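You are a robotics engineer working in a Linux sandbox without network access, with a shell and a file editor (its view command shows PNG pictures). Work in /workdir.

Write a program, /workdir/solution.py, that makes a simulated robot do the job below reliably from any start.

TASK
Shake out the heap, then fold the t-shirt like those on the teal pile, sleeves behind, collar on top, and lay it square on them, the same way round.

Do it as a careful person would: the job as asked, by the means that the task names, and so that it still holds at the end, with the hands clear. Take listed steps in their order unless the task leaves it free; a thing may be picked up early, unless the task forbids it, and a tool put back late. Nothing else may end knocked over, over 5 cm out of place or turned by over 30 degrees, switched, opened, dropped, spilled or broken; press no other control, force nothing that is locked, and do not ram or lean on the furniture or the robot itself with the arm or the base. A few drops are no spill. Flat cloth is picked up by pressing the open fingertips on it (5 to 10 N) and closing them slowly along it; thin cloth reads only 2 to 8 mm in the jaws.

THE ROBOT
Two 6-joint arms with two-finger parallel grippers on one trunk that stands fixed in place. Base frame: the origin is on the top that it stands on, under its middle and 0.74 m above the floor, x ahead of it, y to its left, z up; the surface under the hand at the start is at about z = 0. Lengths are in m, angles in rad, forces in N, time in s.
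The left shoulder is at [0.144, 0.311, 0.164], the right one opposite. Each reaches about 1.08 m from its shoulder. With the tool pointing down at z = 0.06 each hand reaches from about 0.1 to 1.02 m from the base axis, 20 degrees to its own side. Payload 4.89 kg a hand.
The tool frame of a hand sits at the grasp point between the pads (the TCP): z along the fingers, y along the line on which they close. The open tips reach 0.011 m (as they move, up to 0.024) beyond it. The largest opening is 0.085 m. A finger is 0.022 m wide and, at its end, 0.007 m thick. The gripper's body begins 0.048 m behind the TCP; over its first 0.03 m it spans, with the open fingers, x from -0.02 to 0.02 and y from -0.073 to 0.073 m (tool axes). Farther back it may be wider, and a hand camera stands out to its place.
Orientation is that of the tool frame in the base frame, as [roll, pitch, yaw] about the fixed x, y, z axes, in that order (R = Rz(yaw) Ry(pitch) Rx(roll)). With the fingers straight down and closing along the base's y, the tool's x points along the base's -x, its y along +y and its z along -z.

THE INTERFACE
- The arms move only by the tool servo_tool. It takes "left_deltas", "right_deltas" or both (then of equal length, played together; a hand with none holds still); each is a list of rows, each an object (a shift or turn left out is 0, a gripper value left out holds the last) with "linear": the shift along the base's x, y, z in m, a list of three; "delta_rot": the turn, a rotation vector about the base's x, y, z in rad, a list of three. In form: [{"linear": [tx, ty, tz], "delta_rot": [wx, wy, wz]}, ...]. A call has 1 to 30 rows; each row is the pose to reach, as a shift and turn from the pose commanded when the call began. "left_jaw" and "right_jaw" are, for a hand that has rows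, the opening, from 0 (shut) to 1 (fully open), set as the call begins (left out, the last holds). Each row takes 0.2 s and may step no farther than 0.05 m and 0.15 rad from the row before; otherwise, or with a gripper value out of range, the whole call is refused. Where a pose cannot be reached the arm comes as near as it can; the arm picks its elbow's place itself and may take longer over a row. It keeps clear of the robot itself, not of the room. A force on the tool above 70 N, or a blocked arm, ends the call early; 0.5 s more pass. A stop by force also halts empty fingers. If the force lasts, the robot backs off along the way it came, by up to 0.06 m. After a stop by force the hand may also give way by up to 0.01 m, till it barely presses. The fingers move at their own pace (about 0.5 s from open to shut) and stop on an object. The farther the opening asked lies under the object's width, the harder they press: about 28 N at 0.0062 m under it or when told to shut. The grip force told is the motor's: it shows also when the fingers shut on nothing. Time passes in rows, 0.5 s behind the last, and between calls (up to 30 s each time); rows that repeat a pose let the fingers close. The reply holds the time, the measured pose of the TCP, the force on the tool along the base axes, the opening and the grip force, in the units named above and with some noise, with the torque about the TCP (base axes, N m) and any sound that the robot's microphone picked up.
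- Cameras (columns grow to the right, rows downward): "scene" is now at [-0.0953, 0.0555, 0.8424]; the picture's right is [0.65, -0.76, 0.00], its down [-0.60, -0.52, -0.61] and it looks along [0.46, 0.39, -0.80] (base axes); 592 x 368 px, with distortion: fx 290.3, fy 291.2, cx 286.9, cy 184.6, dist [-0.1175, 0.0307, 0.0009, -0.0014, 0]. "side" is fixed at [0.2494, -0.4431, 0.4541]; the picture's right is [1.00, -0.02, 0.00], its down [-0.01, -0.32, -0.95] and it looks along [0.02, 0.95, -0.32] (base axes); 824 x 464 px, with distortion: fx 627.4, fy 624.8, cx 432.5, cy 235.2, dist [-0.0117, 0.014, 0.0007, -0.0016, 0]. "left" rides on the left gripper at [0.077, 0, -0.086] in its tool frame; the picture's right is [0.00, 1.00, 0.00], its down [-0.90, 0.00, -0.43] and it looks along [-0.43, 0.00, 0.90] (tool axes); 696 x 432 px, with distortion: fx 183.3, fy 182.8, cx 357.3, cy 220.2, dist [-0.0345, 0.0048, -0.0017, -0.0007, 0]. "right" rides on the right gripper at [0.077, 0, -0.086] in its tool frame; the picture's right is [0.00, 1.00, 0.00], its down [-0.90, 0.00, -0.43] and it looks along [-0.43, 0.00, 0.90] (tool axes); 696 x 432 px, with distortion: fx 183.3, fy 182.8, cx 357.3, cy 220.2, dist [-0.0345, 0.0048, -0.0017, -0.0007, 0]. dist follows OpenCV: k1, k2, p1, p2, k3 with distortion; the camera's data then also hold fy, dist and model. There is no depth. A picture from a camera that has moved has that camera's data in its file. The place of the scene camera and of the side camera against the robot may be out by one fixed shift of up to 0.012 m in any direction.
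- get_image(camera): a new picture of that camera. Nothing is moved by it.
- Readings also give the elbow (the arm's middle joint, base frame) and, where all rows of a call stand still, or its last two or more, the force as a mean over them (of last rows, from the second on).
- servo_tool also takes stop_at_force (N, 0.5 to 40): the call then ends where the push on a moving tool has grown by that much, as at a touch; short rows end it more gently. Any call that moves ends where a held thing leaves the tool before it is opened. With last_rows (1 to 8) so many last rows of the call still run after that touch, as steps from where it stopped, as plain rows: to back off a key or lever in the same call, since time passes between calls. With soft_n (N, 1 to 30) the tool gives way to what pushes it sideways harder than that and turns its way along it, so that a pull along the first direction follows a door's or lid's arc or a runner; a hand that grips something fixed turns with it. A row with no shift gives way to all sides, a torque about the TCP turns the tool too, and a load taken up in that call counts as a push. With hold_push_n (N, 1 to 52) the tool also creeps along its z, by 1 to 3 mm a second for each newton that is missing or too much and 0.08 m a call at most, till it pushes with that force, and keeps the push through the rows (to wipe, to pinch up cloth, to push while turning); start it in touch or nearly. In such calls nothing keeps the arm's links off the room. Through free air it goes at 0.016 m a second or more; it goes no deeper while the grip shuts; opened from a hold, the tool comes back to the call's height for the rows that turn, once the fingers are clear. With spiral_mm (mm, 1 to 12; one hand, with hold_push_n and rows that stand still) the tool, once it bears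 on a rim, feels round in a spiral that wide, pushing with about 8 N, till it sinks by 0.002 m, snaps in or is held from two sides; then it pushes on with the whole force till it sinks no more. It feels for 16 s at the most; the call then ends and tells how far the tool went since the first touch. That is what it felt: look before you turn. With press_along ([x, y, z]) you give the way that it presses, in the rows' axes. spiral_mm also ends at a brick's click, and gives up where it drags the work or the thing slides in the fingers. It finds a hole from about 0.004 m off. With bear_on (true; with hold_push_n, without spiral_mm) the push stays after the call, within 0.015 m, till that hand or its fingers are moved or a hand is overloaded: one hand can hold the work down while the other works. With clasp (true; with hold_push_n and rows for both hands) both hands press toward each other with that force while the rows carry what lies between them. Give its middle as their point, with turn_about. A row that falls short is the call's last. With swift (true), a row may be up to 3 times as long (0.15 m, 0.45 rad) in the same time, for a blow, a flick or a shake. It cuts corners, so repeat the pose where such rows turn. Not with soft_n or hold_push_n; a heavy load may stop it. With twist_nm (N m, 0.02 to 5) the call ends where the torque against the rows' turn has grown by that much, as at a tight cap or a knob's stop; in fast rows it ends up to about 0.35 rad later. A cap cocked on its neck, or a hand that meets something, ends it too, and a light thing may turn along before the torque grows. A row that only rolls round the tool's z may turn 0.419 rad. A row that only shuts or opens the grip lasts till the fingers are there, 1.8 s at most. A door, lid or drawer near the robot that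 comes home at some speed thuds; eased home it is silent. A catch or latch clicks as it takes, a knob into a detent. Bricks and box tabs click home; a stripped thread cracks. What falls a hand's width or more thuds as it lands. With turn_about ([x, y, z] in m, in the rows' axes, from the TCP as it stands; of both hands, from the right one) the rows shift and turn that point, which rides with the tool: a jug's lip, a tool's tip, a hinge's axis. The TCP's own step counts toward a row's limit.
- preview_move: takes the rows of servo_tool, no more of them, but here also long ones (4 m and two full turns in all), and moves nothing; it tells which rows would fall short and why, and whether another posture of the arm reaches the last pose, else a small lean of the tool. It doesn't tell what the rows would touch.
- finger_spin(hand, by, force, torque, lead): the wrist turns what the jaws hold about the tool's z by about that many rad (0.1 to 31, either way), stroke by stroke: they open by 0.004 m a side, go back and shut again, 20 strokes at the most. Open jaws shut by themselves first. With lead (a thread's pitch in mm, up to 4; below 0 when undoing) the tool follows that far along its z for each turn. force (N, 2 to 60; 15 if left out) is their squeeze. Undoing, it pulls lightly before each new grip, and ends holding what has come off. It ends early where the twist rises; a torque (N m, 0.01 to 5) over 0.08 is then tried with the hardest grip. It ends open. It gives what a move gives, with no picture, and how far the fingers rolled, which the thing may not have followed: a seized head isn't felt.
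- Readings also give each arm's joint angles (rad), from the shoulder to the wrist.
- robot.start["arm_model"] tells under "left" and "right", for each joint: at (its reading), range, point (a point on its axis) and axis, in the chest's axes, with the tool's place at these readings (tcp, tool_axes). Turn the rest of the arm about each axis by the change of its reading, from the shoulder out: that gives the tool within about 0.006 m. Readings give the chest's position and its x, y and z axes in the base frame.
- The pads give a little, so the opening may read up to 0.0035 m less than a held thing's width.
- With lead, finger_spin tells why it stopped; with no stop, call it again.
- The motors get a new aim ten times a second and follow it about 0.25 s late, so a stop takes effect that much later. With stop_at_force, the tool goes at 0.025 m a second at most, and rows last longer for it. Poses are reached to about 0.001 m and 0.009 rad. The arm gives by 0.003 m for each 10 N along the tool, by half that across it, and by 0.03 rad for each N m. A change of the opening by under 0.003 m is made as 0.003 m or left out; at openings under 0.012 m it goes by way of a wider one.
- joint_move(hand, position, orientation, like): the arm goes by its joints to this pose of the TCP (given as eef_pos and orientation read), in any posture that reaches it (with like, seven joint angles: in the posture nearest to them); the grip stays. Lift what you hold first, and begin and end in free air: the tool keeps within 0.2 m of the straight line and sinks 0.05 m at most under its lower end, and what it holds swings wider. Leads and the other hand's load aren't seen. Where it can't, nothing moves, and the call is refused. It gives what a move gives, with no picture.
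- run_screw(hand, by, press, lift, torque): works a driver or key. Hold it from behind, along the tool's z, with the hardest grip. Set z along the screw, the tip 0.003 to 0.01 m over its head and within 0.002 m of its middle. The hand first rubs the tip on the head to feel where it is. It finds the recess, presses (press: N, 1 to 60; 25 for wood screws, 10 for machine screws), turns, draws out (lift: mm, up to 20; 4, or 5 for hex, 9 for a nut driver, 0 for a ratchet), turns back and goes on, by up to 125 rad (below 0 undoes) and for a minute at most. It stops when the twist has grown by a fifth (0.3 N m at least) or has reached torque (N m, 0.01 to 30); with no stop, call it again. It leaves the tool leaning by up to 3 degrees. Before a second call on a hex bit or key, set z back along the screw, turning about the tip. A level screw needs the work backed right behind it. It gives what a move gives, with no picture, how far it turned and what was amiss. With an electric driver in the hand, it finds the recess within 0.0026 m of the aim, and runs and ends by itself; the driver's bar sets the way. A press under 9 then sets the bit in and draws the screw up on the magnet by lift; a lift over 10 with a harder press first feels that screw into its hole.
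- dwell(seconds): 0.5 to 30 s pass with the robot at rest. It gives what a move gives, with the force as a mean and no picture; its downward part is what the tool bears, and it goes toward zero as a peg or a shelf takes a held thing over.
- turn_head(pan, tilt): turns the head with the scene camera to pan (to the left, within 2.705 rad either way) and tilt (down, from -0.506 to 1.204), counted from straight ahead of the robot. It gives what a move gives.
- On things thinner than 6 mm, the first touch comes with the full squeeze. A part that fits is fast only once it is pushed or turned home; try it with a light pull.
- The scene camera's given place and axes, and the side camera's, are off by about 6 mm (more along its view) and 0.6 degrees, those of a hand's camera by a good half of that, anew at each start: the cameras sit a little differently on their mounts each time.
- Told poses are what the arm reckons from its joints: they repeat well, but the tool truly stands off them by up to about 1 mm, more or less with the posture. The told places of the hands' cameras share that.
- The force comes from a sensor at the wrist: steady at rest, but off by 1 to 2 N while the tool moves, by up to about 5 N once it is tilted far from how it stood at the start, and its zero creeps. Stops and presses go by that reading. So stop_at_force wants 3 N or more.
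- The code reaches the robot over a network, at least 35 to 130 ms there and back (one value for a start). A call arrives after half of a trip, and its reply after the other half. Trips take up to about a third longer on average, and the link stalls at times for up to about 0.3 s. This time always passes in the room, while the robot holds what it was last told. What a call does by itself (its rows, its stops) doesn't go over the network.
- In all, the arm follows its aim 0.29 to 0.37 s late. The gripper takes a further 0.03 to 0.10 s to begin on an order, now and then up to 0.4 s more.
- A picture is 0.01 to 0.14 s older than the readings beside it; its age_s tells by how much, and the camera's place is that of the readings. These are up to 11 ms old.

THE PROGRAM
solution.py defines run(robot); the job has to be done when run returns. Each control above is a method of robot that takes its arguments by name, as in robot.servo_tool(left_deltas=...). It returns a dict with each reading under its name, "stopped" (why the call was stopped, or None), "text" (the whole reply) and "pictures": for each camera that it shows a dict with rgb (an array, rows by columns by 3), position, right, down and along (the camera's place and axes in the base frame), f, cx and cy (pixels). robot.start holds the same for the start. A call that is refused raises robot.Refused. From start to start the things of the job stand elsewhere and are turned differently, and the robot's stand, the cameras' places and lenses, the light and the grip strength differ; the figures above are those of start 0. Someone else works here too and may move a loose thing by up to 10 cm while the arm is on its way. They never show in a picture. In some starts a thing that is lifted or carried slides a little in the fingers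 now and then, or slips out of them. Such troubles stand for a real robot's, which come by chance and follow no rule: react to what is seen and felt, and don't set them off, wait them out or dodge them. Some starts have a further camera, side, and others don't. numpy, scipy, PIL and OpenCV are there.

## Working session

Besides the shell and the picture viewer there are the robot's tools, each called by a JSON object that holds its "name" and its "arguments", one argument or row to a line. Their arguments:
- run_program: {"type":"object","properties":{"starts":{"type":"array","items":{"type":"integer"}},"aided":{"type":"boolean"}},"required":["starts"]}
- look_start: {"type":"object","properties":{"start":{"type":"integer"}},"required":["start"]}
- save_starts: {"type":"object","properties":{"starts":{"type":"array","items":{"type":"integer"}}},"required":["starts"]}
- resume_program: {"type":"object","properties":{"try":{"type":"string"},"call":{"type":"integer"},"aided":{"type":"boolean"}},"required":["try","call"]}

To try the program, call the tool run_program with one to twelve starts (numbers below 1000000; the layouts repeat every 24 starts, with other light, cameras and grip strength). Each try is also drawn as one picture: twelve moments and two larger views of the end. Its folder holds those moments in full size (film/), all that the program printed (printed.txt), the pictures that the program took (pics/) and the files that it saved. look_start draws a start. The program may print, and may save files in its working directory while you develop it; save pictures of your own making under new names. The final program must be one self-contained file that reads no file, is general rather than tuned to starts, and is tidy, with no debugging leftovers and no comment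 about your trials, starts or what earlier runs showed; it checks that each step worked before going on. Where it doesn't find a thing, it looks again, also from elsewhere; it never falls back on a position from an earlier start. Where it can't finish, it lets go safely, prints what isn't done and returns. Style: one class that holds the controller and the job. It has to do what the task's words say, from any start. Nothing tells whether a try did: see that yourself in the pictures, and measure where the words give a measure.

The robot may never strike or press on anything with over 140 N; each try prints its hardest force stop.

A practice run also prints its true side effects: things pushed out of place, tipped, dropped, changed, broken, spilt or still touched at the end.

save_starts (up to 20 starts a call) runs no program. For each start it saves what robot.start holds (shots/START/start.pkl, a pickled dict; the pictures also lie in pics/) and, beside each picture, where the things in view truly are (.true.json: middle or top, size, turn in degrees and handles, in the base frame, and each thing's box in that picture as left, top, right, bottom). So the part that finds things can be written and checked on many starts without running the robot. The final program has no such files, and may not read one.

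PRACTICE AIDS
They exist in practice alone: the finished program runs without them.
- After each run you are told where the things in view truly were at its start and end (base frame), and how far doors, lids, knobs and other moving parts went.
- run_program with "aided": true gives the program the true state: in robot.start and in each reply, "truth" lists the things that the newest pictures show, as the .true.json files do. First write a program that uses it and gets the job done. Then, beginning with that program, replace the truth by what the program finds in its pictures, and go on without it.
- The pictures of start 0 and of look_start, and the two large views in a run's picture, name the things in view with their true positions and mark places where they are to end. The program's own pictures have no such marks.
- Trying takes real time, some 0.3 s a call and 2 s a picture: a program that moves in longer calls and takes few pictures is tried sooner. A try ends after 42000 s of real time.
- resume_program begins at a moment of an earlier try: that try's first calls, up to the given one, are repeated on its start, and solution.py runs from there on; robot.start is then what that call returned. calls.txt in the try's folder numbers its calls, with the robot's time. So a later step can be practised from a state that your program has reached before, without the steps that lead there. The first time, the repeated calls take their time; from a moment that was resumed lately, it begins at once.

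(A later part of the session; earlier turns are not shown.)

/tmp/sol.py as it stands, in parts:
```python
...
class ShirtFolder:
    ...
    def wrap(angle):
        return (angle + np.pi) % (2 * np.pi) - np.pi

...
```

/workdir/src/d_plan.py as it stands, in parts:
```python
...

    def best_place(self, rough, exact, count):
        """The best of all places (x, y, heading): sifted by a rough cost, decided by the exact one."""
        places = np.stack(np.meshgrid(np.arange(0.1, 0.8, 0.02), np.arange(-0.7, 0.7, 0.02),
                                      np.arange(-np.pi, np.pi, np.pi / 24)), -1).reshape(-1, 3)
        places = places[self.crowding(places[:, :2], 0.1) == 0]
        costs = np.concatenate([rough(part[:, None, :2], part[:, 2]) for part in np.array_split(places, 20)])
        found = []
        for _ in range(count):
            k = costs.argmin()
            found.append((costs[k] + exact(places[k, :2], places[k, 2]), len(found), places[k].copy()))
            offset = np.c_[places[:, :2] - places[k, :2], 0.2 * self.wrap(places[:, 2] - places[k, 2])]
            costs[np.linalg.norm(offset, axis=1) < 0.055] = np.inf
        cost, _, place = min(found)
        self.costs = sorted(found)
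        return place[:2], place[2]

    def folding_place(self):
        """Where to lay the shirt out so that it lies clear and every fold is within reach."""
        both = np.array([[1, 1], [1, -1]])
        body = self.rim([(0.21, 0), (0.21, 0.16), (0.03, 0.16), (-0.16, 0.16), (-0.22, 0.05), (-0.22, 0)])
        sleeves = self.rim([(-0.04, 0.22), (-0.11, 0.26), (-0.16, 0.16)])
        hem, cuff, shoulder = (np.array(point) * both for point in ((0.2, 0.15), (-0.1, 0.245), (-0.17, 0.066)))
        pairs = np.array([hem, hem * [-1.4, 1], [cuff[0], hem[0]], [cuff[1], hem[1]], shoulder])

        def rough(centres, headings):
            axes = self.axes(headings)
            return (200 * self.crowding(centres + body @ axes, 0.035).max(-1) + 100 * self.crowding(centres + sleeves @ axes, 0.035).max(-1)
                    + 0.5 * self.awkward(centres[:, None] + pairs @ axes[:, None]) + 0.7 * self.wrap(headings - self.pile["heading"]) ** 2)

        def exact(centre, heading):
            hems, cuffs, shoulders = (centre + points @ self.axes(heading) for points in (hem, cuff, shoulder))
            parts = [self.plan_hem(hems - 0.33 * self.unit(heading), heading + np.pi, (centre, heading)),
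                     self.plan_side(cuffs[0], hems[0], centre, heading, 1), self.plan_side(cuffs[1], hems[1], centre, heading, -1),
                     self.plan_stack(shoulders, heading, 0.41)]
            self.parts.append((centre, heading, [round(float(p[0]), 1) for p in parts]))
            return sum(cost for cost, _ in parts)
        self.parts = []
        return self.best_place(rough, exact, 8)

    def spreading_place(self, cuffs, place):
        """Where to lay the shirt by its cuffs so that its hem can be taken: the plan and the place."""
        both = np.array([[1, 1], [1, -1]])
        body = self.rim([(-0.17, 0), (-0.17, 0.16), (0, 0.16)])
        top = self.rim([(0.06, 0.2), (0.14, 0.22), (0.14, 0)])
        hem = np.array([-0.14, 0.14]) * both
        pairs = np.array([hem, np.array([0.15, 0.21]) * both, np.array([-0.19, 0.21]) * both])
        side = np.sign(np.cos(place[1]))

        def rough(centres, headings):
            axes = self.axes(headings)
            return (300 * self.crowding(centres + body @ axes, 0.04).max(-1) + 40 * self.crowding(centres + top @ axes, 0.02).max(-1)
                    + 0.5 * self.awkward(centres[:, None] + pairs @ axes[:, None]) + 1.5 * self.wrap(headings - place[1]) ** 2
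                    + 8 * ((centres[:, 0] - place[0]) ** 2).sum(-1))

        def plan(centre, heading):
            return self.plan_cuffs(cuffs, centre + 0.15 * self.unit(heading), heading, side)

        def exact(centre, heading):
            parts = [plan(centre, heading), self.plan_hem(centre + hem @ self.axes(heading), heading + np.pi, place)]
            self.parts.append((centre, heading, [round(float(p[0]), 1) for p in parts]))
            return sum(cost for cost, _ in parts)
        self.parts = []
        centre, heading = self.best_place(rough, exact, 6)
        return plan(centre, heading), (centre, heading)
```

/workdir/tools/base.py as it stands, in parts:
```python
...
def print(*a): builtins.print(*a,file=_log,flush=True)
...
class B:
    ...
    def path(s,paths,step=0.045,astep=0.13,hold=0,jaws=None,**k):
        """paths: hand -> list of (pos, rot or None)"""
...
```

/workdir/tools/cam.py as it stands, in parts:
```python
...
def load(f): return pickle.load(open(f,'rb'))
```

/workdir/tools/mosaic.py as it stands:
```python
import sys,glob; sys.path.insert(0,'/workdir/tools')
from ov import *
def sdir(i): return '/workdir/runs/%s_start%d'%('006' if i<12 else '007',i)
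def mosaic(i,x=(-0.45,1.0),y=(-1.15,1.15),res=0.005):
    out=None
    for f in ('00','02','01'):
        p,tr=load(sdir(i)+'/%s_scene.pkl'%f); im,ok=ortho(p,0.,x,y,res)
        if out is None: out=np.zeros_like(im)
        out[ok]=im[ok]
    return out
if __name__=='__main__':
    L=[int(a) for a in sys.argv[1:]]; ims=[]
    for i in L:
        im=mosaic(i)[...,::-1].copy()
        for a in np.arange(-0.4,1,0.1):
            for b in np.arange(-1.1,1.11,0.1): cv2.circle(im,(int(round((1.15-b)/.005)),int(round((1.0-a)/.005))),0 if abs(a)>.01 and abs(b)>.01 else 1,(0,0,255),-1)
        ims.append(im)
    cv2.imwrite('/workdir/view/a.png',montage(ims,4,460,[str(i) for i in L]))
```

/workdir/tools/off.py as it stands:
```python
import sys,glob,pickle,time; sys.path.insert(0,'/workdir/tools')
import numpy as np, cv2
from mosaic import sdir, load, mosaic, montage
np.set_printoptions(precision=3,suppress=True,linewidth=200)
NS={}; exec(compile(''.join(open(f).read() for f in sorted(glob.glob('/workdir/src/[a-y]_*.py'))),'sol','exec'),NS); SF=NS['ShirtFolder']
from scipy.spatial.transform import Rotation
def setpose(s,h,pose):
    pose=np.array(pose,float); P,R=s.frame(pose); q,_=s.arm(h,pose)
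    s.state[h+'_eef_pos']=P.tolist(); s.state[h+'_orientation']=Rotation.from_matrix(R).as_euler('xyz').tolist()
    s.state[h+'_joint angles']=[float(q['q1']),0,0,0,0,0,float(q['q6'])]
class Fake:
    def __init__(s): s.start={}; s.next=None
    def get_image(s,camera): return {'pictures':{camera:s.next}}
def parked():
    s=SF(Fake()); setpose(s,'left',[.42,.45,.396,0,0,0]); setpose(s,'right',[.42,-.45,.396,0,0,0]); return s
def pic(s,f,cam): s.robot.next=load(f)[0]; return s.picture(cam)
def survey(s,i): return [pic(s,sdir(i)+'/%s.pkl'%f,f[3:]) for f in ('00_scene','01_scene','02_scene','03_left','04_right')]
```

```bash
cd /workdir; for s in 3 13 5 16 0; do echo == $s; grep -E "PLAN|NEG|PLACE|FLAT" /tmp/mock_start$s/log.txt | cut -c1-220; done; cat tools/mock.py
```

```text
== 3
PLACE (array([ 0.32, -0.16]), np.float64(2.7488935718910623))
PLAN shake_out cost 0.6 apart 0.016
PLAN   left slack 0.033 [ 0.281 -0.193  0.003 -0.027  0.127  0.057] [ 0.23  -0.09   0.04  -0.108  0.006  0.06 ] spin -5 leans 0.14 0.06
PLAN   right slack 0.018 [ 0.297 -0.395  0.005  0.092  0.254 -0.037] [ 0.23  -0.51   0.04   0.011  0.142 -0.201] spin -5 leans 0.26 0.25
PLAN turn_over cost 1.7 apart 0.018
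PLAN   left slack 0.009 [ 0.521 -0.186  0.003 -3.142  0.5    0.06 ] [ 0.189  0.021  0.012 -3.534 -0.609  0.4  ] spin -23 leans 0.50 0.73
PLAN   right slack 0.022 [ 0.521 -0.416  0.003  0.     0.5   -0.06 ] [ 0.1   -0.196  0.012 -0.393 -0.654  0.289] spin -23 leans 0.50 0.72
FLAT (array([ 0.329, -0.165]), np.float64(2.7446621808364147), np.float64(0.4398776413756839))
PLAN fold_sides cost 14.0 apart -0.003
PLAN   left slack -0.001 [ 0.09  -0.215  0.008 -0.397 -0.638  0.094] [ 0.124 -0.134  0.015 -0.397  0.409  0.498] spin 0 leans 0.65 0.64
PLAN   right slack 0.038 [ 0.333 -0.422  0.005 -0.397  0.284 -0.293] [ 0.439 -0.168  0.015 -0.397  0.209  0.498] spin 0 leans 0.41 0.54
NEG apart [ 0.077  0.071  0.06   0.05   0.029 -0.003 -0.065 -0.079 -0.051 -0.021 -0.068 -0.064 -0.003]
PLAN fold_sides cost 0.4 apart 0.021
PLAN   left slack 0.032 [ 0.196  0.04  -0.002 -0.397  0.023  0.055] [ 0.163 -0.04   0.015 -0.397 -0.067 -0.357] spin 0 leans 0.06 0.36
PLAN   right slack 0.035 [ 0.516  0.017 -0.002 -0.397  0.023  0.055] [ 0.406 -0.245  0.015 -0.397 -0.067 -0.357] spin 0 leans 0.06 0.36
PLAN stack cost 7.3 apart 0.001
PLAN   left slack 0.010 [ 0.528 -0.168  0.006 -0.392  0.519 -0.053] [ 0.35   0.273  0.062 -0.127 -0.023  0.275] spin 15 leans 0.52 0.28
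PLAN   right slack 0.035 [ 0.474 -0.301  0.008 -0.392  0.52  -0.378] [ 0.332  0.127  0.062 -0.127 -0.811 -0.023] spin 15 leans 0.64 0.81
== 13
PLACE (array([ 0.32, -0.16]), np.float64(2.7488935718910623))
PLAN shake_out cost 0.9 apart 0.023
PLAN   left slack 0.034 [ 0.236 -0.131  0.002  0.042 -0.003  0.06 ] [ 0.23  -0.09   0.04  -0.022  0.001  0.06 ] spin -4 leans 0.06 0.06
PLAN   right slack 0.010 [ 0.249 -0.334  0.006  0.168  0.38   0.004] [ 0.23  -0.51   0.04   0.104  0.148 -0.201] spin -4 leans 0.38 0.25
PLAN turn_over cost 2.0 apart 0.032
PLAN   left slack 0.035 [ 0.523 -0.186 -0.002 -1.587  0.06  -0.001] [ 0.189  0.02   0.012 -1.963  0.055  0.177] spin -22 leans 0.06 0.19
PLAN   right slack 0.010 [ 0.52  -0.414 -0.002  1.554  0.06  -0.001] [ 0.1   -0.195  0.012  1.178  0.055  0.397] spin -22 leans 0.06 0.40
FLAT (array([ 0.33 , -0.163]), np.float64(2.751703426002531), np.float64(0.43942604605216656))
PLAN fold_sides cost 14.1 apart -0.005
PLAN   left slack -0.000 [ 0.091 -0.215  0.008 -0.39  -0.639  0.09 ] [ 0.133 -0.112  0.015 -0.39   0.405  0.499] spin 0 leans 0.65 0.64
PLAN   right slack 0.039 [ 0.334 -0.422  0.004 -0.39   0.17  -0.243] [ 0.445 -0.153  0.015 -0.39   0.205  0.499] spin 0 leans 0.30 0.54
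NEG left [ 0.055  0.073  0.055  0.038  0.023  0.034  0.044  0.054  0.063  0.071  0.078  0.075  0.076  0.082  0.051  0.059  0.077 -0.012 -0.   ] [ 0.15  -0.158  0.13  -0.448 -0.486  0.164]
PLAN fold_sides cost 0.9 apart 0.043
PLAN   left slack 0.047 [ 0.196  0.04  -0.002 -0.39   0.023  0.055] [ 0.154 -0.062  0.015 -0.39   0.092 -0.202] spin 0 leans 0.06 0.22
PLAN   right slack 0.016 [ 0.516  0.017 -0.002 -0.39   0.023  0.055] [ 0.405 -0.253  0.015 -0.39  -0.005 -0.499] spin 0 leans 0.06 0.50
PLAN stack cost 4.7 apart 0.019
PLAN   left slack 0.017 [ 0.528 -0.169  0.006 -0.392  0.519 -0.053] [ 0.369  0.254  0.062 -0.059 -0.509 -0.272] spin 19 leans 0.52 0.58
PLAN   right slack 0.006 [ 0.474 -0.3    0.008 -0.392  0.52  -0.378] [ 0.361  0.108  0.062 -0.059 -1.007 -0.511] spin 19 leans 0.64 1.13
== 5
PLACE (array([ 0.5 , -0.28]), np.float64(-2.879793265790644))
PLAN shake_out cost 0.8 apart 0.015
PLAN   left slack 0.030 [ 0.375 -0.343  0.005 -1.945  0.036  0.255] [ 0.265 -0.173  0.04  -2.716 -0.025  0.055] spin -44 leans 0.26 0.06
PLAN   right slack 0.022 [ 0.571 -0.399  0.003 -1.806  0.029 -0.136] [ 0.475 -0.537  0.04  -2.577  0.032 -0.051] spin -44 leans 0.14 0.06
PLAN turn_over cost 3.3 apart 0.009
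PLAN   left slack 0.023 [ 0.552 -0.091  0.002 -2.618  0.295  0.239] [ 0.28  -0.194  0.012 -2.88  -0.588  0.122] spin -15 leans 0.38 0.60
PLAN   right slack 0.011 [ 0.69  -0.329  0.003  0.523  0.463  0.198] [ 0.353 -0.464  0.012  0.262 -0.174 -0.291] spin -15 leans 0.50 0.34
FLAT (array([ 0.51 , -0.277]), np.float64(-2.8715711983771275), np.float64(0.4392344684245222))
PLAN fold_sides cost 24.8 apart -0.015
PLAN   left slack -0.005 [ 0.353 -0.464 -0.001 -0.33  -0.112  0.059] [ 0.323 -0.356  0.015 -0.33  -0.179  0.721] spin 0 leans 0.13 0.74
PLAN   right slack 0.052 [ 0.671 -0.48   0.001 -0.33  -0.23   0.1  ] [ 0.593 -0.197  0.015 -0.33  -0.179  0.521] spin 0 leans 0.25 0.55
NEG apart [ 0.058  0.093  0.095  0.079  0.071  0.053  0.036  0.037  0.01  -0.015]
PLAN fold_sides cost 1.0 apart 0.019
PLAN   left slack 0.021 [ 0.279 -0.196 -0.001  0.27  -0.136  0.024] [ 0.309 -0.305  0.015  0.27   0.144 -0.1  ] spin 0 leans 0.14 0.18
PLAN   right slack 0.043 [ 0.548 -0.023 -0.001  0.27   0.104  0.091] [ 0.624 -0.297  0.015  0.27   0.003 -0.379] spin 0 leans 0.14 0.38
PLAN stack cost 4.8 apart 0.019
PLAN   left slack 0.021 [ 0.664 -0.177  0.003 -2.879  0.203  0.21 ] [ 0.243  0.046  0.062 -2.57  -0.922  0.265] spin 18 leans 0.29 0.96
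PLAN   right slack 0.009 [ 0.698 -0.301  0.008  0.262  0.643  0.017] [ 0.315 -0.065  0.062  0.571 -0.76  -0.247] spin 18 leans 0.64 0.80
== 16
PLACE (array([ 0.3 , -0.16]), np.float64(2.6179938779914878))
PLAN shake_out cost 1.5 apart 0.013
PLAN   left slack 0.050 [ 0.188 -0.224  0.007 -2.6    0.397  0.309] [ 0.141 -0.096  0.04  -3.068 -0.004  0.06 ] spin -27 leans 0.50 0.06
PLAN   right slack 0.020 [ 0.322 -0.373  0.005  0.728  0.227  0.121] [ 0.249 -0.502  0.04   0.26   0.215 -0.058] spin -27 leans 0.26 0.22
PLAN turn_over cost 2.6 apart 0.025
PLAN   left slack 0.015 [ 0.441 -0.09  -0.002 -1.311  0.058  0.015] [ 0.206  0.056  0.012 -2.094  0.052 -0.03 ] spin -45 leans 0.06 0.06
PLAN   right slack 0.012 [ 0.512 -0.357 -0.002  1.831  0.058  0.015] [ 0.065 -0.186  0.012  1.047  0.052  0.39 ] spin -45 leans 0.06 0.39
FLAT (array([ 0.309, -0.165]), np.float64(2.6225973871626156), np.float64(0.4401766529025891))
PLAN fold_sides cost 3.4 apart 0.004
PLAN   left slack 0.008 [ 0.065 -0.185 -0.001 -0.519 -0.138  0.01 ] [ 0.109 -0.109  0.015 -0.519  0.409  0.327] spin 0 leans 0.14 0.52
PLAN   right slack 0.025 [ 0.279 -0.421  0.007 -0.519  0.355 -0.387] [ 0.417 -0.179  0.015 -0.519  0.268  0.469] spin 0 leans 0.52 0.54
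PLAN fold_sides cost 0.6 apart 0.032
PLAN   left slack 0.014 [ 0.204  0.054 -0.002 -3.661  0.03   0.052] [ 0.16  -0.022  0.015 -3.661 -0.126 -0.327] spin 0 leans 0.06 0.35
PLAN   right slack 0.021 [ 0.515 -0.012 -0.002 -0.519  0.03   0.052] [ 0.379 -0.25   0.015 -0.519 -0.068 -0.469] spin 0 leans 0.06 0.47
PLAN stack cost 9.3 apart 0.004
PLAN   left slack 0.021 [ 0.495 -0.19   0.006 -0.523  0.508 -0.12 ] [ 0.349  0.253  0.062 -0.242 -0.263 -0.287] spin 16 leans 0.52 0.39
PLAN   right slack 0.009 [ 0.424 -0.314  0.005  2.618  0.25  -0.317] [ 0.314  0.111  0.062  2.9   -0.71  -0.203] spin 16 leans 0.40 0.74
NEG apart [ 0.004  0.004  0.013 -0.003 -0.017 -0.023 -0.017 -0.004  0.01 ]
== 0
PLACE (array([ 0.4 , -0.02]), np.float64(-0.2617993877991527))
PLAN shake_out cost 2.1 apart 0.035
PLAN   left slack 0.011 [ 0.206  0.333  0.006  2.882  0.378 -0.038] [ 0.615  0.107  0.04   1.823 -0.362  0.015] spin -61 leans 0.38 0.36
PLAN   right slack 0.060 [ 0.309  0.159  0.002  0.383  0.022 -0.056] [ 0.405 -0.257  0.04  -0.676 -0.038 -0.047] spin -61 leans 0.06 0.06
PLAN turn_over cost 0.8 apart 0.086
PLAN   left slack 0.013 [ 0.326  0.189 -0.002  1.052 -0.052  0.03 ] [ 0.62   0.066  0.012  1.309 -0.478  0.016] spin 15 leans 0.06 0.48
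PLAN   right slack 0.028 [ 0.19  -0.05  -0.002  1.052 -0.052  0.03 ] [ 0.547 -0.204  0.012  1.309 -0.058  0.016] spin 15 leans 0.06 0.06
FLAT (array([ 0.39 , -0.016]), np.float64(-0.26365482174277277), np.float64(0.4402327363935043))
PLAN fold_sides cost 0.7 apart 0.024
PLAN   left slack 0.039 [ 0.352  0.24  -0.002 -0.264  0.016  0.058] [ 0.279 -0.03   0.015 -0.264 -0.141 -0.521] spin 0 leans 0.06 0.54
PLAN   right slack 0.018 [ 0.617  0.058  0.002 -0.264 -0.346  0.156] [ 0.598 -0.013  0.015 -0.264 -0.341 -0.521] spin 0 leans 0.38 0.62
PLAN fold_sides cost 0.4 apart 0.017
PLAN   left slack 0.033 [ 0.229 -0.222 -0.001 -0.264  0.105 -0.091] [ 0.303  0.053  0.015 -0.264  0.141  0.521] spin 0 leans 0.14 0.54
PLAN   right slack 0.024 [ 0.549 -0.203 -0.001 -0.264 -0.136 -0.025] [ 0.572 -0.118  0.015 -0.264 -0.059  0.521] spin 0 leans 0.14 0.52
PLAN stack cost 12.4 apart 0.013
PLAN   left slack 0.012 [ 0.24   0.097  0.003 -0.262 -0.203  0.21 ] [ 0.087 -0.131  0.062 -0.059  1.007  0.511] spin 12 leans 0.29 1.13
PLAN   right slack -0.007 [ 0.203 -0.041  0.005  2.88  -0.401 -0.048] [ 0.079 -0.278  0.062  3.083  0.989  0.212] spin 12 leans 0.40 1.01
"""kinematic mock: no cloth physics; the shirt's outline is scripted by stage"""
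from off import *
import os
src=''.join(open(f).read() for f in sorted(glob.glob('/workdir/src/*.py'))); G={}; exec(compile(src,'solution','exec'),G); open('/tmp/sol.py','w').write(src)
L=pickle.load(open('/workdir/tools/layouts.pkl','rb'))
class Mock:
    class Refused(Exception): pass
    def __init__(m,i):
        m.i=i; m.start=pickle.load(open('/workdir/shots/%d/start.pkl'%i,'rb')); m.s=s=SF(m); s.state=dict(m.start); s.table=L[i]['table']; s.pile=L[i]['pile']; m.worst={}; m.n=0; m.rel=[]
        c=L[i]['cuffs']; a=s.angle(c[1]-c[0]); m.poly=c.mean(0)+np.array([(-.125,.012),(-.08,-.05),(-.04,-.09),(.04,-.09),(.085,-.04),(.126,0),(.085,.04),(.04,.09),(-.04,.09),(-.07,.05)])@s.axes(a); m.print=None
    def reply(m): return dict(m.s.state,stopped=None)
    def turn_head(m,pan,tilt): m.s.state['head pan, tilt']=[pan,tilt]; m.s.state['t']+=1.3; return m.reply()
    def dwell(m,seconds): m.s.state['t']+=seconds; return m.reply()
    def servo_tool(m,**k):
        s=m.s; P={}; n=0
        for h in ('left','right'):
            rows=k.get(h+'_deltas')
            if rows is None: continue
            assert 0<len(rows)<=30 and n in(0,len(rows)); n=len(rows)
            p0,R0=s.frame(s.pose(h)); pl,Rl=p0,R0; P[h]=[]; f=3 if k.get('swift') else 1
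            for r in rows:
                p=p0+r.get('linear',[0,0,0]); R=Rotation.from_rotvec(r.get('delta_rot',[0,0,0])).as_matrix()@R0
                assert np.linalg.norm(p-pl)<=0.05*f and Rotation.from_matrix(R@Rl.T).magnitude()<=0.15*f,(p-pl,Rotation.from_matrix(R@Rl.T).magnitude())
                pl,Rl=p,R; s.state[h+'_eef_pos']=p.tolist(); s.state[h+'_orientation']=Rotation.from_matrix(R).as_euler('xyz').tolist(); q=s.pose(h); setpose(s,h,q); P[h].append(q)
            if h+'_jaw' in k:
                was=s.state[h+'_grip_width']; s.state[h+'_grip_width']=max(0.085*k[h+'_jaw'],0.004)
                if was<0.005 and k[h+'_jaw']>0: m.rel.append(P[h][0][:2])
                if k[h+'_jaw']==0: m.got=np.array([s.pose(x)[:2] for x in ('left','right')])
        sp={}
        for h in ('left','right'):
            sl,sp[h]=s.slack(h,np.array(P.get(h,[s.pose(h)]*n))); key=(m.job.step,'free' if k.get('swift') else 'work'); m.worst[key]=min(m.worst.get(key,1),sl.min())
            if sl.min()<-0.008: G['log']('NEG',h,np.round(sl,3),P.get(h,[0]*n)[sl.argmin()])
        ap=s.apart(sp['left'],sp['right']); m.worst[key]=min(m.worst[key],ap.min())
        if ap.min()<-0.008: G['log']('NEG apart',np.round(ap,3))
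        if len(m.rel)==2: m.released(np.array(m.rel)); m.rel=[]
        s.state['t']=round(s.state['t']+0.2*n+0.6+(0.6 if 'hold_push_n' in k else 0),1); return m.reply()
    def released(m,p):
        s=m.s; m.n+=1; c=p.mean(0); a=s.angle(p[0]-p[1])-np.pi/2; sym=lambda h:np.vstack([h,np.array(h)[::-1]*[1,-1]])
        if m.n==1 and np.cos(m.job.place[1])<0: a+=np.pi
        if m.n==1: m.poly=c+sym([(-.31,.157),(-.07,.157),(-.05,.22),(.015,.25)])@s.axes(a); m.print=c-0.05*s.unit(a)
        if m.n==2: a=a+np.pi*(np.cos(a-m.job.place[1])<0); m.c,m.a=c-0.2*s.unit(a),a; m.half=np.array([(0.22,0.157),(-0.04,0.157),(-0.03,0.215),(-0.11,0.26),(-0.21,0.058),(-0.22,0.05),(-0.212,0)]); m.poly=m.c+sym(m.half)@s.axes(a); m.print=None
        strip=np.array([(.22,.09),(-.195,.09),(-.21,.058),(-.22,.05),(-.212,0)])
        if m.n==3:
            sg=np.sign((m.got.mean(0)-m.c)@s.axes(m.a)[1]); m.poly=m.c+np.vstack([strip,m.half[::-1]*[1,-1]])*[1,sg]@s.axes(m.a)
        if m.n==4: m.poly=m.c+sym(strip)@s.axes(m.a)
        if m.n==5: m.poly=None
    def get_image(m,camera):
        s=m.s
        if camera in('scene','side'):
            k=int(round(s.state['head pan, tilt'][0]/0.9))+1; return {'pictures':{camera:load(sdir(m.i)+'/%02d_scene.pkl'%k)[0]}}
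        l=s.lens(camera); P,R=s.frame(s.pose(camera)); p=dict(l,position=P+R@l['position'],**{k:R@l[k] for k in('right','down','along')})
        im=np.full(l['rgb'].shape,150,'u1')
        def draw(poly,z,col):
            poly=np.vstack([np.linspace(a,b,12) for a,b in zip(poly,np.roll(poly,-1,0))]); u,v,ok=s.project(p,np.c_[poly,np.full(len(poly),z)])
            if ok.sum()>2: cv2.fillPoly(im,[np.round(np.c_[u,v][ok]*16).astype('i4')],col,cv2.LINE_AA,4)
        star=np.array([(0.045 if k%2 else 0.025)*s.unit(k*np.pi/6) for k in range(12)])
        if m.poly is not None: draw(m.poly,0.004,(45,110,100))
        if m.poly is not None and m.print is not None: draw(m.print+star,0.004,(160,160,160))
        q=s.pile; draw(q['centre']+q['size']/2*np.array([(1,1),(1,-1),(-1,-1),(-1,1)])@s.axes(q['heading']),0.038,(45,110,100)); draw(q['centre']-0.03*s.unit(q['heading'])+star,0.042,(160,160,160))
        p['rgb']=im; return {'pictures':{camera:p}}
if __name__=='__main__':
    for i in map(int,sys.argv[1:]):
        d='/tmp/mock_start%d'%i; os.system('rm -rf %s; mkdir %s'%(d,d)); os.chdir(d); G['_log']=None; G['variant'](i); t=time.time()
        m=Mock(i); m.job=G['Dev'](m); m.job.extra=False; m.job.do_job()
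        print(i,'t',m.s.state['t'],'cpu %.0f'%(time.time()-t),'released',m.n,{k:round(float(v),3) for k,v in m.worst.items() if v<-0.002},flush=True)
```

```bash
cd /workdir; cat tools/off.py; cat tools/plans.py; cat tools/allplans.sh; cat tools/v.py
```

```text
import sys,glob,pickle,time; sys.path.insert(0,'/workdir/tools')
import numpy as np, cv2
from mosaic import sdir, load, mosaic, montage
np.set_printoptions(precision=3,suppress=True,linewidth=200)
NS={}; exec(compile(''.join(open(f).read() for f in sorted(glob.glob('/workdir/src/[a-y]_*.py'))),'sol','exec'),NS); SF=NS['ShirtFolder']
from scipy.spatial.transform import Rotation
def setpose(s,h,pose):
    pose=np.array(pose,float); P,R=s.frame(pose); q,_=s.arm(h,pose)
    s.state[h+'_eef_pos']=P.tolist(); s.state[h+'_orientation']=Rotation.from_matrix(R).as_euler('xyz').tolist()
    s.state[h+'_joint angles']=[float(q['q1']),0,0,0,0,0,float(q['q6'])]
class Fake:
    def __init__(s): s.start={}; s.next=None
    def get_image(s,camera): return {'pictures':{camera:s.next}}
def parked():
    s=SF(Fake()); setpose(s,'left',[.42,.45,.396,0,0,0]); setpose(s,'right',[.42,-.45,.396,0,0,0]); return s
def pic(s,f,cam): s.robot.next=load(f)[0]; return s.picture(cam)
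def survey(s,i): return [pic(s,sdir(i)+'/%s.pkl'%f,f[3:]) for f in ('00_scene','01_scene','02_scene','03_left','04_right')]
from off import *
L=pickle.load(open('/workdir/tools/layouts.pkl','rb'))
for i in map(int,sys.argv[1:]):
    s=parked(); s.table=L[i]['table']; s.pile=L[i]['pile']; t=time.time()
    place=s.folding_place(); b=[p for p in s.parts if np.allclose(p[0],place[0]) and p[1]==place[1]][0]
    o='%d %s %.0f tot %.1f %s rough %.1f rank %d | '%(i,place[0],np.degrees(place[1]),s.costs[0][0],b[2],s.costs[0][0]-sum(b[2]),s.costs[0][1])
    c=L[i]['cuffs']; a=s.angle(c[1]-c[0]); cuffs=[(c[0],a+2.62),(c[1],a)]
    (cost,paths),p1=s.spreading_place(cuffs,place); b=[p for p in s.parts if np.allclose(p[0],p1[0]) and p[1]==p1[1]][0]
    print(o,p1[0],'%.0f'%np.degrees(p1[1]),b[2],'rough %.1f'%(s.costs[0][0]-sum(b[2])),'rank',s.costs[0][1],'%.0fs'%(time.time()-t),flush=True)
    im=mosaic(i,(-0.3,0.9),(-0.8,0.8),0.004)[...,::-1].copy(); f=lambda P:np.round(np.c_[(0.8-P[:,1])/0.004,(0.9-P[:,0])/0.004]).astype('i4')
    half=np.array([(0.22,0.157),(-0.04,0.157),(-0.03,0.215),(-0.11,0.26),(-0.22,0.05)]); T=np.vstack([half,half[::-1]*[1,-1]])
    cv2.polylines(im,[f(place[0]+T@s.axes(place[1]))],True,(0,0,255),1)
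    half=np.array([(-0.16,0.157),(0.07,0.157),(0.15,0.25)]); T=np.vstack([half,half[::-1]*[1,-1]])
    cv2.polylines(im,[f(p1[0]+T@s.axes(p1[1]))],True,(0,255,255),1)
    cv2.imwrite('/tmp/plan%d.png'%i,im)
export OMP_NUM_THREADS=1 OPENBLAS_NUM_THREADS=1
cd /workdir; tools/py tools/plans.py $(seq 0 11) > /tmp/p0 & tools/py tools/plans.py $(seq 12 23) > /tmp/p1; wait; cat /tmp/p0 /tmp/p1
tools/py -c "
from off import *
cv2.imwrite('/workdir/view/a.png',montage([cv2.imread('/tmp/plan%d.png'%i) for i in range(24)],6,320,[str(i) for i in range(24)]))"
"""v.py run starts width cols spec... ; spec = glob prefix (after NN_), optional #k for kth match; look pictures drawn as plan views (prefix r: raw)"""
from off import *
import os
s=parked()
def view(f,W,mode):
    p=load(f)[0]
    if mode=='r' or 'screens' not in p or 'scene' in f:
        im=p['rgb'][...,::-1]
        if mode=='c':
            h,w=im.shape[:2]; im=im[int(h*.25):int(h*.9),int(w*.25):int(w*.75)]
        return np.clip(im*1.3,0,255).astype('u1')
    eye=p['position']; c=eye[:2]+p['along'][:2]*0
    g,col,seen=s.plan_view(p,c,0.6,0.004,0.01); t=s.teal(col,seen); b=s.blobs(g,t,0.005)
    if b: c=min((g[x].mean(0) for x in b[:2]),key=lambda q:np.linalg.norm(q-c))
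    R=float(os.environ.get('R',0.32)); g,col,seen=s.plan_view(p,c,R,float(os.environ.get('Z',0.004)),2*R/W)
    im=np.ascontiguousarray(np.clip(col*float(os.environ.get('G',1.5)),0,255).astype('u1')[::-1,::-1,::-1])
    px=lambda q:(int((c[1]+R-q[1])*W/2/R),int((c[0]+R-q[0])*W/2/R))
    for x in np.arange(-.3,1,.1):
        for y in np.arange(-.9,1,.1): cv2.circle(im,px((x,y)),1,(0,0,255),-1)
    cv2.putText(im,'c %.2f %.2f'%tuple(c),(2,W-4),0,0.4,(0,255,255))
    for k,q in p.get('marks',[]): cv2.drawMarker(im,px(q),(0,255,255) if k else (255,0,255),0,8)
    return im
run,starts,W,C=sys.argv[1],sys.argv[2],int(sys.argv[3]),int(sys.argv[4]); ims=[];lab=[]
ds=sorted(glob.glob('/workdir/runs/'+run+'*'),key=lambda d:int(d.split('start')[1]))
if starts!='all': ds=[d for n in starts.split(',') for d in ds if d.split('start')[1]==n]
for d in ds:
    for sp in sys.argv[5:]:
        mode,sp=sp.split(':') if ':' in sp else ('t',sp); sp,k=sp.split('#') if '#' in sp else (sp,'0')
        fs=sorted(glob.glob(d+'/[0-9][0-9]_'+sp+'*.pkl'))
        for f in (fs if k=='*' else fs[int(k):][:1] or [None]):
            if f is None and os.environ.get('SKIP'): continue
            ims.append(view(f,W,mode) if f else np.zeros((10,W,3),'u1')); lab.append(d.split('start')[1]+' '+(os.path.basename(f)[:-4] if f else ''))
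cv2.imwrite('/workdir/view/'+os.environ.get('O','a')+'.png',montage(ims,C,W,lab))
```

```bash
cd /workdir; cat > /tmp/t.py <<'EOF'
import sys; sys.path.insert(0,'/workdir/tools')
from off import *
L=pickle.load(open('/workdir/tools/layouts.pkl','rb'))
for i in map(int,sys.argv[1:]):
    s=parked(); s.table=L[i]['table']; s.pile=L[i]['pile']; t=time.time()
    place=s.folding_place(); print(i,s.pile['centre'],np.degrees(s.pile['heading']),time.time()-t)
    for c,k,p in s.costs: print('  %.1f'%c,k,p[:2],'%.0f'%np.degrees(p[2]),s.parts[k][2])
EOF
tools/py /tmp/t.py 3 13 5 0
```

```text
3 [0.378 0.195] 172.87498474121094 7.418114900588989
  16.6 1 [ 0.32 -0.2 ] 150 [3.0, 3.6, 0.8, 7.5]
  17.2 3 [ 0.28 -0.18] 165 [2.9, 2.9, 1.3, 8.1]
  19.1 4 [ 0.26 -0.2 ] 150 [3.8, 3.4, 1.1, 8.5]
  20.4 7 [ 0.28 -0.16] -128 [3.3, 2.7, 4.3, 7.1]
  25.3 0 [ 0.32 -0.14] 157 [1.7, 14.6, 0.7, 7.4]
  26.2 2 [ 0.28 -0.14] 142 [8.0, 6.7, 1.7, 7.8]
  26.2 5 [ 0.3  -0.14] 82 [10.0, 1.5, 1.7, 10.5]
  56.3 6 [ 0.24 -0.14] 82 [31.5, 1.1, 1.4, 19.6]
13 [0.41  0.179] 176.633544921875 7.025883674621582
  14.2 0 [ 0.32 -0.16] 157 [2.2, 5.3, 0.7, 4.9]
  15.0 3 [ 0.32 -0.22] 150 [3.1, 3.8, 0.8, 5.2]
  16.6 2 [ 0.26 -0.18] 157 [3.5, 4.2, 1.3, 5.7]
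  17.2 1 [ 0.3  -0.16] 142 [3.6, 5.4, 0.9, 5.5]
  19.9 5 [ 0.28 -0.18] -128 [3.3, 3.8, 5.1, 4.6]
  20.6 7 [ 0.32 -0.22] -150 [1.4, 5.0, 6.4, 4.4]
  36.6 6 [ 0.32 -0.18] 67 [20.5, 1.9, 0.8, 10.2]
  45.3 4 [ 0.3  -0.16] 82 [27.8, 1.9, 1.5, 11.3]
5 [0.315 0.014] -147.2647705078125 7.932544469833374
  10.7 4 [ 0.48 -0.3 ] -90 [1.3, 0.3, 0.8, 6.0]
  13.5 6 [ 0.42 -0.34] -90 [1.8, 0.5, 2.4, 6.2]
  37.6 0 [ 0.5  -0.28] -165 [1.3, 29.9, 1.0, 4.5]
  41.3 2 [ 0.44 -0.32] -180 [2.3, 30.0, 2.0, 4.9]
  42.0 3 [ 0.5  -0.32] -180 [2.2, 31.5, 0.9, 5.3]
  42.2 7 [ 0.38 -0.32] -180 [2.2, 27.5, 4.7, 5.0]
  64.3 1 [ 0.46 -0.32] -165 [1.8, 55.0, 1.5, 4.4]
  75.9 5 [ 0.4  -0.34] -165 [2.1, 63.1, 3.4, 4.6]
0 [ 0.038 -0.202] -3.179832458496093 7.89764666557312
  10.8 3 [ 0.4  -0.06] -15 [0.9, 1.1, 0.9, 7.6]
  11.8 5 [0.38 0.06] 22 [0.5, 1.6, 1.0, 8.3]
  13.0 4 [0.34 0.16] 37 [0.3, 2.9, 0.9, 8.5]
  13.1 2 [0.32 0.1 ] 22 [1.4, 2.9, 0.6, 7.9]
  13.4 0 [0.42 0.  ] -0 [0.9, 2.5, 2.4, 7.3]
  13.8 1 [0.38 0.12] 30 [0.8, 3.1, 1.3, 8.3]
  14.3 6 [0.38 0.1 ] 45 [1.7, 1.9, 1.9, 8.3]
  14.4 7 [0.3  0.12] 37 [2.3, 1.8, 0.6, 9.1]
```

```bash
cd /workdir; export OMP_NUM_THREADS=1 OPENBLAS_NUM_THREADS=1; ls -la src /tmp/mock_start3/log.txt; (tools/py tools/mock.py 3 13 & tools/py tools/mock.py 5 16; wait); for s in 3 13 5 16; do echo == $s; grep -E "PLAN [a-z]|NEG|PLACE" /tmp/mock_start$s/log.txt | cut -c1-220; done
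```

```text
-rw-r--r-- 1 agent agent 14616 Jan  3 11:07 /tmp/mock_start3/log.txt

src:
total 84
drwxr-xr-x  2 agent agent  4096 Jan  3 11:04 .
drwxr-xr-x 10 agent agent  4096 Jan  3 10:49 ..
-rw-r--r--  1 agent agent  9920 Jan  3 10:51 a_model.py
-rw-r--r--  1 agent agent 14985 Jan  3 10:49 b_see.py
-rw-r--r--  1 agent agent 10236 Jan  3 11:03 c_move.py
-rw-r--r--  1 agent agent 17099 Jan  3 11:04 d_plan.py
-rw-r--r--  1 agent agent  7754 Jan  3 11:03 e_job.py
-rw-r--r--  1 agent agent  3818 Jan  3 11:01 z_dev.py
-rw-r--r--  1 agent agent   345 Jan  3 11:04 zz_var.py
3 t 116.6 cpu 17 released 5 {('fold_sides', 'free'): -0.079, ('stack', 'work'): -0.004}
5 t 114.4 cpu 21 released 5 {('turn_over', 'work'): -0.003, ('fold_sides', 'free'): -0.015}
13 t 114.4 cpu 17 released 5 {('fold_sides', 'free'): -0.012}
16 t 116.2 cpu 20 released 5 {('stack', 'work'): -0.023}
== 3
PLACE (array([ 0.32, -0.16]), np.float64(2.7488935718910623))
PLAN shake_out cost 0.6 apart 0.016
PLAN turn_over cost 1.7 apart 0.018
PLAN fold_sides cost 14.0 apart -0.003
NEG apart [ 0.077  0.071  0.06   0.05   0.029 -0.003 -0.065 -0.079 -0.051 -0.021 -0.068 -0.064 -0.003]
PLAN fold_sides cost 0.4 apart 0.021
PLAN stack cost 7.3 apart 0.001
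== 13
PLACE (array([ 0.32, -0.16]), np.float64(2.7488935718910623))
PLAN shake_out cost 0.9 apart 0.023
PLAN turn_over cost 2.0 apart 0.032
PLAN fold_sides cost 14.1 apart -0.005
NEG left [ 0.055  0.073  0.055  0.038  0.023  0.034  0.044  0.054  0.063  0.071  0.078  0.075  0.076  0.082  0.051  0.059  0.077 -0.012 -0.   ] [ 0.15  -0.158  0.13  -0.448 -0.486  0.164]
PLAN fold_sides cost 0.9 apart 0.043
PLAN stack cost 4.7 apart 0.019
== 5
PLACE (array([ 0.5 , -0.28]), np.float64(-2.879793265790644))
PLAN shake_out cost 0.8 apart 0.015
PLAN turn_over cost 3.3 apart 0.009
PLAN fold_sides cost 24.8 apart -0.015
NEG apart [ 0.058  0.093  0.095  0.079  0.071  0.053  0.036  0.037  0.01  -0.015]
PLAN fold_sides cost 1.0 apart 0.019
PLAN stack cost 4.8 apart 0.019
== 16
PLACE (array([ 0.3 , -0.16]), np.float64(2.6179938779914878))
PLAN shake_out cost 1.5 apart 0.013
PLAN turn_over cost 2.6 apart 0.025
PLAN fold_sides cost 3.4 apart 0.004
PLAN fold_sides cost 0.6 apart 0.032
PLAN stack cost 9.3 apart 0.004
NEG apart [ 0.004  0.004  0.013 -0.003 -0.017 -0.023 -0.017 -0.004  0.01 ]
```

```bash
cd /workdir; python3 - <<'EOF'
import re
f='src/d_plan.py'; s=open(f).read()
old=s[s.index("        found = []\n        for _ in range(count):"):s.index("    def folding_place")]
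new='''        found = []
        while len(found) < 6 or (len(found) < 24 and costs.min() + good < min(found)[0]):
            k = costs.argmin()
            cost = exact(places[k, :2], places[k, 2])
            found.append((costs[k] + cost, len(found), places[k].copy()))
            offset = np.c_[places[:, :2] - places[k, :2], 0.2 * self.wrap(places[:, 2] - places[k, 2])]
            costs[np.linalg.norm(offset, axis=1) < (0.055 if cost < 2.5 * good else 0.08)] += 100
        place = min(found)[2]
        self.costs = sorted(found)
        return place[:2], place[2]

'''
s=s.replace(old,new).replace("def best_place(self, rough, exact, count):","def best_place(self, rough, exact, good):")
s=s.replace('sifted by a rough cost, decided by the exact one."""','sifted by a rough cost, decided by the exact one.\n\n        The search goes on while a place with a good exact cost could still win."""')
s=s.replace("return self.best_place(rough, exact, 8)","return self.best_place(rough, exact, 10)").replace("self.best_place(rough, exact, 6)","self.best_place(rough, exact, 4)")
s=s.replace("((0.2, 0.15), (-0.1, 0.245), (-0.17, 0.066))","((0.205, 0.155), (-0.11, 0.255), (-0.17, 0.066))")
open(f,'w').write(s)
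EOF
export OMP_NUM_THREADS=1 OPENBLAS_NUM_THREADS=1; (tools/py tools/mock.py 3 13 0 & tools/py tools/mock.py 5 16 7; wait); for s in 3 13 5 16 0 7; do echo == $s; grep -E "PLAN [a-z]|NEG|PLACE" /tmp/mock_start$s/log.txt | cut -c1-220; done
```

```text
3 t 116.6 cpu 31 released 5 {('fold_sides', 'free'): -0.079, ('stack', 'work'): -0.004}
5 t 124.6 cpu 33 released 5 {('stack', 'work'): -0.103}
13 t 114.4 cpu 18 released 5 {('fold_sides', 'free'): -0.012}
16 t 113.6 cpu 35 released 5 {}
0 t 113.0 cpu 31 released 5 {}
7 t 112.8 cpu 33 released 5 {('turn_over', 'work'): -0.002}
== 3
PLACE (array([ 0.32, -0.16]), np.float64(2.7488935718910623))
PLAN shake_out cost 0.6 apart 0.016
PLAN turn_over cost 1.7 apart 0.018
PLAN fold_sides cost 14.0 apart -0.003
NEG apart [ 0.077  0.071  0.06   0.05   0.029 -0.003 -0.065 -0.079 -0.051 -0.021 -0.068 -0.064 -0.003]
PLAN fold_sides cost 0.4 apart 0.021
PLAN stack cost 7.3 apart 0.001
== 13
PLACE (array([ 0.32, -0.16]), np.float64(2.7488935718910623))
PLAN shake_out cost 0.9 apart 0.023
PLAN turn_over cost 2.0 apart 0.032
PLAN fold_sides cost 14.1 apart -0.005
NEG left [ 0.055  0.073  0.055  0.038  0.023  0.034  0.044  0.054  0.063  0.071  0.078  0.075  0.076  0.082  0.051  0.059  0.077 -0.012 -0.   ] [ 0.15  -0.158  0.13  -0.448 -0.486  0.164]
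PLAN fold_sides cost 0.9 apart 0.043
PLAN stack cost 4.7 apart 0.019
== 5
PLACE (array([ 0.5 , -0.28]), np.float64(0.9162978572970184))
PLAN shake_out cost 0.5 apart 0.025
PLAN turn_over cost 2.4 apart 0.017
PLAN fold_sides cost 1.2 apart 0.041
PLAN fold_sides cost 2.0 apart 0.063
PLAN stack cost 15.9 apart 0.002
NEG apart [ 0.021  0.024  0.009  0.001 -0.004 -0.015 -0.017 -0.024 -0.036 -0.061 -0.073 -0.06  -0.087 -0.103 -0.071 -0.039 -0.046 -0.044 -0.018 -0.001  0.002  0.005  0.007]
== 16
PLACE (array([ 0.32, -0.22]), np.float64(2.6179938779914878))
PLAN shake_out cost 1.5 apart 0.013
PLAN turn_over cost 3.1 apart 0.019
PLAN fold_sides cost 4.2 apart 0.001
PLAN fold_sides cost 0.8 apart 0.034
PLAN stack cost 10.1 apart 0.002
== 0
PLACE (array([ 0.4 , -0.02]), np.float64(-0.2617993877991527))
PLAN shake_out cost 2.1 apart 0.035
PLAN turn_over cost 0.8 apart 0.086
PLAN fold_sides cost 0.7 apart 0.024
PLAN fold_sides cost 0.4 apart 0.017
PLAN stack cost 12.4 apart 0.013
== 7
PLACE (array([0.32, 0.04]), np.float64(-3.552713678800501e-15))
PLAN shake_out cost 1.6 apart 0.019
PLAN turn_over cost 1.9 apart 0.125
PLAN fold_sides cost 1.0 apart 0.024
PLAN fold_sides cost 0.6 apart 0.031
PLAN stack cost 7.6 apart 0.004
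```

```bash
cd /workdir; grep -A12 "STEP stack" /tmp/mock_start5/log.txt | cut -c1-260 | head -40; grep -B2 -A14 "PLAN stack" /tmp/mock_start5/log.txt | cut -c1-260; grep -B3 -A6 "PLAN fold_sides cost 14" /tmp/mock_start3/log.txt | cut -c1-260
```

```text
STEP stack 86.8 (array([ 0.494, -0.288]), np.float64(0.9132673899376071))
    servo_tool 6 t 88.6 real 0 L [ 0.259 -0.03   0.247 -3.    -0.175  0.303] [0.0, 0.0, 0.0] 0.085 R [ 0.385 -0.313  0.132  0.913 -0.13   0.627] [0.0, 0.0, 0.0] 0.025500000000000002 
BOX stack {'centre': array([0.314, 0.014]), 'heading': np.float64(0.571337469455596), 'size': array([0.236, 0.196])}
BOX stack {'centre': array([0.314, 0.014]), 'heading': np.float64(-2.570255184134197), 'size': array([0.236, 0.196])}
    servo_tool 6 t 90.4 real 0 L [ 0.259 -0.03   0.247 -3.    -0.175  0.303] [0.0, 0.0, 0.0] 0.085 R [ 0.569 -0.289  0.329  0.    -0.     0.   ] [0.0, 0.0, 0.0] 0.085 
BOX stack {'centre': array([ 0.495, -0.287]), 'heading': np.float64(0.9143089420159246), 'size': array([0.44 , 0.184])}
PLAN stack cost 15.9 apart 0.002
PLAN   left slack 0.027 [ 0.331 -0.384  0.002 -2.227 -0.043  0.191] [ 0.332 -0.061  0.062  0.571 -0.088  0.005] spin 160 leans 0.20 0.09
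PLAN   right slack 0.009 [ 0.444 -0.47   0.005 -2.227 -0.11  -0.389] [ 0.253  0.061  0.062  0.571 -0.781 -0.556] spin 160 leans 0.40 0.96
    servo_tool 9 t 92.8 real 0 L [ 0.331 -0.384  0.087 -2.227 -0.043  0.191] [0.0, 0.0, 0.0] 0.0595 R [ 0.444 -0.47   0.09  -2.227 -0.11  -0.389] [0.0, 0.0, 0.0] 0.0595 
    servo_tool 3 t 94.0 real 0 L [ 0.331 -0.384  0.002 -2.227 -0.043  0.191] [0.0, 0.0, 0.0] 0.0595 R [ 0.444 -0.47   0.005 -2.227 -0.11  -0.389] [0.0, 0.0, 0.0] 0.0595 
    servo_tool 1 t 95.4 real 0 L [ 0.331 -0.384  0.002 -2.227 -0.043  0.191] [0.0, 0.0, 0.0] 0.0425 R [ 0.444 -0.47   0.005 -2.227 -0.11  -0.389] [0.0, 0.0, 0.0] 0.0425 
    servo_tool 1 t 96.8 real 0 L [ 0.331 -0.384  0.002 -2.227 -0.043  0.191] [0.0, 0.0, 0.0] 0.028050000000000002 R [ 0.444 -0.47   0.005 -2.227 -0.11  -0.389] [0.0, 0.0, 0.0] 0.028050000000000002 
    servo_tool 6 t 90.4 real 0 L [ 0.259 -0.03   0.247 -3.    -0.175  0.303] [0.0, 0.0, 0.0] 0.085 R [ 0.569 -0.289  0.329  0.    -0.     0.   ] [0.0, 0.0, 0.0] 0.085 
BOX stack {'centre': array([ 0.495, -0.287]), 'heading': np.float64(0.9143089420159246), 'size': array([0.44 , 0.184])}
PLAN stack cost 15.9 apart 0.002
PLAN   left slack 0.027 [ 0.331 -0.384  0.002 -2.227 -0.043  0.191] [ 0.332 -0.061  0.062  0.571 -0.088  0.005] spin 160 leans 0.20 0.09
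PLAN   right slack 0.009 [ 0.444 -0.47   0.005 -2.227 -0.11  -0.389] [ 0.253  0.061  0.062  0.571 -0.781 -0.556] spin 160 leans 0.40 0.96
    servo_tool 9 t 92.8 real 0 L [ 0.331 -0.384  0.087 -2.227 -0.043  0.191] [0.0, 0.0, 0.0] 0.0595 R [ 0.444 -0.47   0.09  -2.227 -0.11  -0.389] [0.0, 0.0, 0.0] 0.0595 
    servo_tool 3 t 94.0 real 0 L [ 0.331 -0.384  0.002 -2.227 -0.043  0.191] [0.0, 0.0, 0.0] 0.0595 R [ 0.444 -0.47   0.005 -2.227 -0.11  -0.389] [0.0, 0.0, 0.0] 0.0595 
    servo_tool 1 t 95.4 real 0 L [ 0.331 -0.384  0.002 -2.227 -0.043  0.191] [0.0, 0.0, 0.0] 0.0425 R [ 0.444 -0.47   0.005 -2.227 -0.11  -0.389] [0.0, 0.0, 0.0] 0.0425 
    servo_tool 1 t 96.8 real 0 L [ 0.331 -0.384  0.002 -2.227 -0.043  0.191] [0.0, 0.0, 0.0] 0.028050000000000002 R [ 0.444 -0.47   0.005 -2.227 -0.11  -0.389] [0.0, 0.0, 0.0] 0.028050000000000002 
    servo_tool 1 t 98.2 real 0 L [ 0.331 -0.384  0.002 -2.227 -0.043  0.191] [0.0, 0.0, 0.0] 0.014450000000000003 R [ 0.444 -0.47   0.005 -2.227 -0.11  -0.389] [0.0, 0.0, 0.0] 0.014450000000000003 
    servo_tool 4 t 99.6 real 0 L [ 0.331 -0.384  0.014 -2.227 -0.043  0.191] [0.0, 0.0, 0.0] 0.004 R [ 0.444 -0.47   0.017 -2.227 -0.11  -0.389] [0.0, 0.0, 0.0] 0.004 
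PINCH stack [0.004, 0.004]
    servo_tool 24 t 105.0 real 0 L [ 0.396 -0.199  0.497 -1.628 -0.195  0.57 ] [0.0, 0.0, 0.0] 0.004 R [ 0.536 -0.207  0.497 -1.628  0.098  0.212] [0.0, 0.0, 0.0] 0.004 
    servo_tool 24 t 110.4 real 0 L [ 0.313 -0.129  0.497  0.114 -1.126  0.556] [0.0, 0.0, 0.0] 0.004 R [0.296 0.014 0.497 0.114 0.514 0.102] [0.0, 0.0, 0.0] 0.004 
NEG apart [ 0.021  0.024  0.009  0.001 -0.004 -0.015 -0.017 -0.024 -0.036 -0.061 -0.073 -0.06  -0.087 -0.103 -0.071 -0.039 -0.046 -0.044 -0.018 -0.001  0.002  0.005  0.007]
    servo_tool 23 t 115.6 real 0 L [ 0.329 -0.063  0.497  0.571  0.298  0.221] [0.0, 0.0, 0.0] 0.004 R [ 0.25   0.06   0.497  0.571 -0.339  0.099] [0.0, 0.0, 0.0] 0.004 
    dwell 0 t 116.6 real 0 L [ 0.329 -0.063  0.497  0.571  0.298  0.221] [0.0, 0.0, 0.0] 0.004 R [ 0.25   0.06   0.497  0.571 -0.339  0.099] [0.0, 0.0, 0.0] 0.004 
DONE spread_out 57.2  
STEP fold_sides 57.2 
FLAT (array([ 0.329, -0.165]), np.float64(2.7446621808364147), np.float64(0.4398776413756839))
PLAN fold_sides cost 14.0 apart -0.003
PLAN   left slack -0.001 [ 0.09  -0.215  0.008 -0.397 -0.638  0.094] [ 0.124 -0.134  0.015 -0.397  0.409  0.498] spin 0 leans 0.65 0.64
PLAN   right slack 0.038 [ 0.333 -0.422  0.005 -0.397  0.284 -0.293] [ 0.439 -0.168  0.015 -0.397  0.209  0.498] spin 0 leans 0.41 0.54
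NEG apart [ 0.077  0.071  0.06   0.05   0.029 -0.003 -0.065 -0.079 -0.051 -0.021 -0.068 -0.064 -0.003]
    servo_tool 13 t 60.4 real 0 L [ 0.09  -0.215  0.093 -0.397 -0.638  0.094] [0.0, 0.0, 0.0] 0.0595 R [ 0.333 -0.422  0.091 -0.397  0.399 -0.341] [0.0, 0.0, 0.0] 0.0595 
    servo_tool 3 t 61.6 real 0 L [ 0.09  -0.215  0.008 -0.397 -0.674  0.059] [0.0, 0.0, 0.0] 0.0595 R [ 0.333 -0.422  0.005 -0.397  0.249 -0.328] [0.0, 0.0, 0.0] 0.0595 
    servo_tool 1 t 63.0 real 0 L [ 0.09  -0.215  0.008 -0.397 -0.674  0.059] [0.0, 0.0, 0.0] 0.0425 R [ 0.333 -0.422  0.005 -0.397  0.249 -0.328] [0.0, 0.0, 0.0] 0.0425 
```

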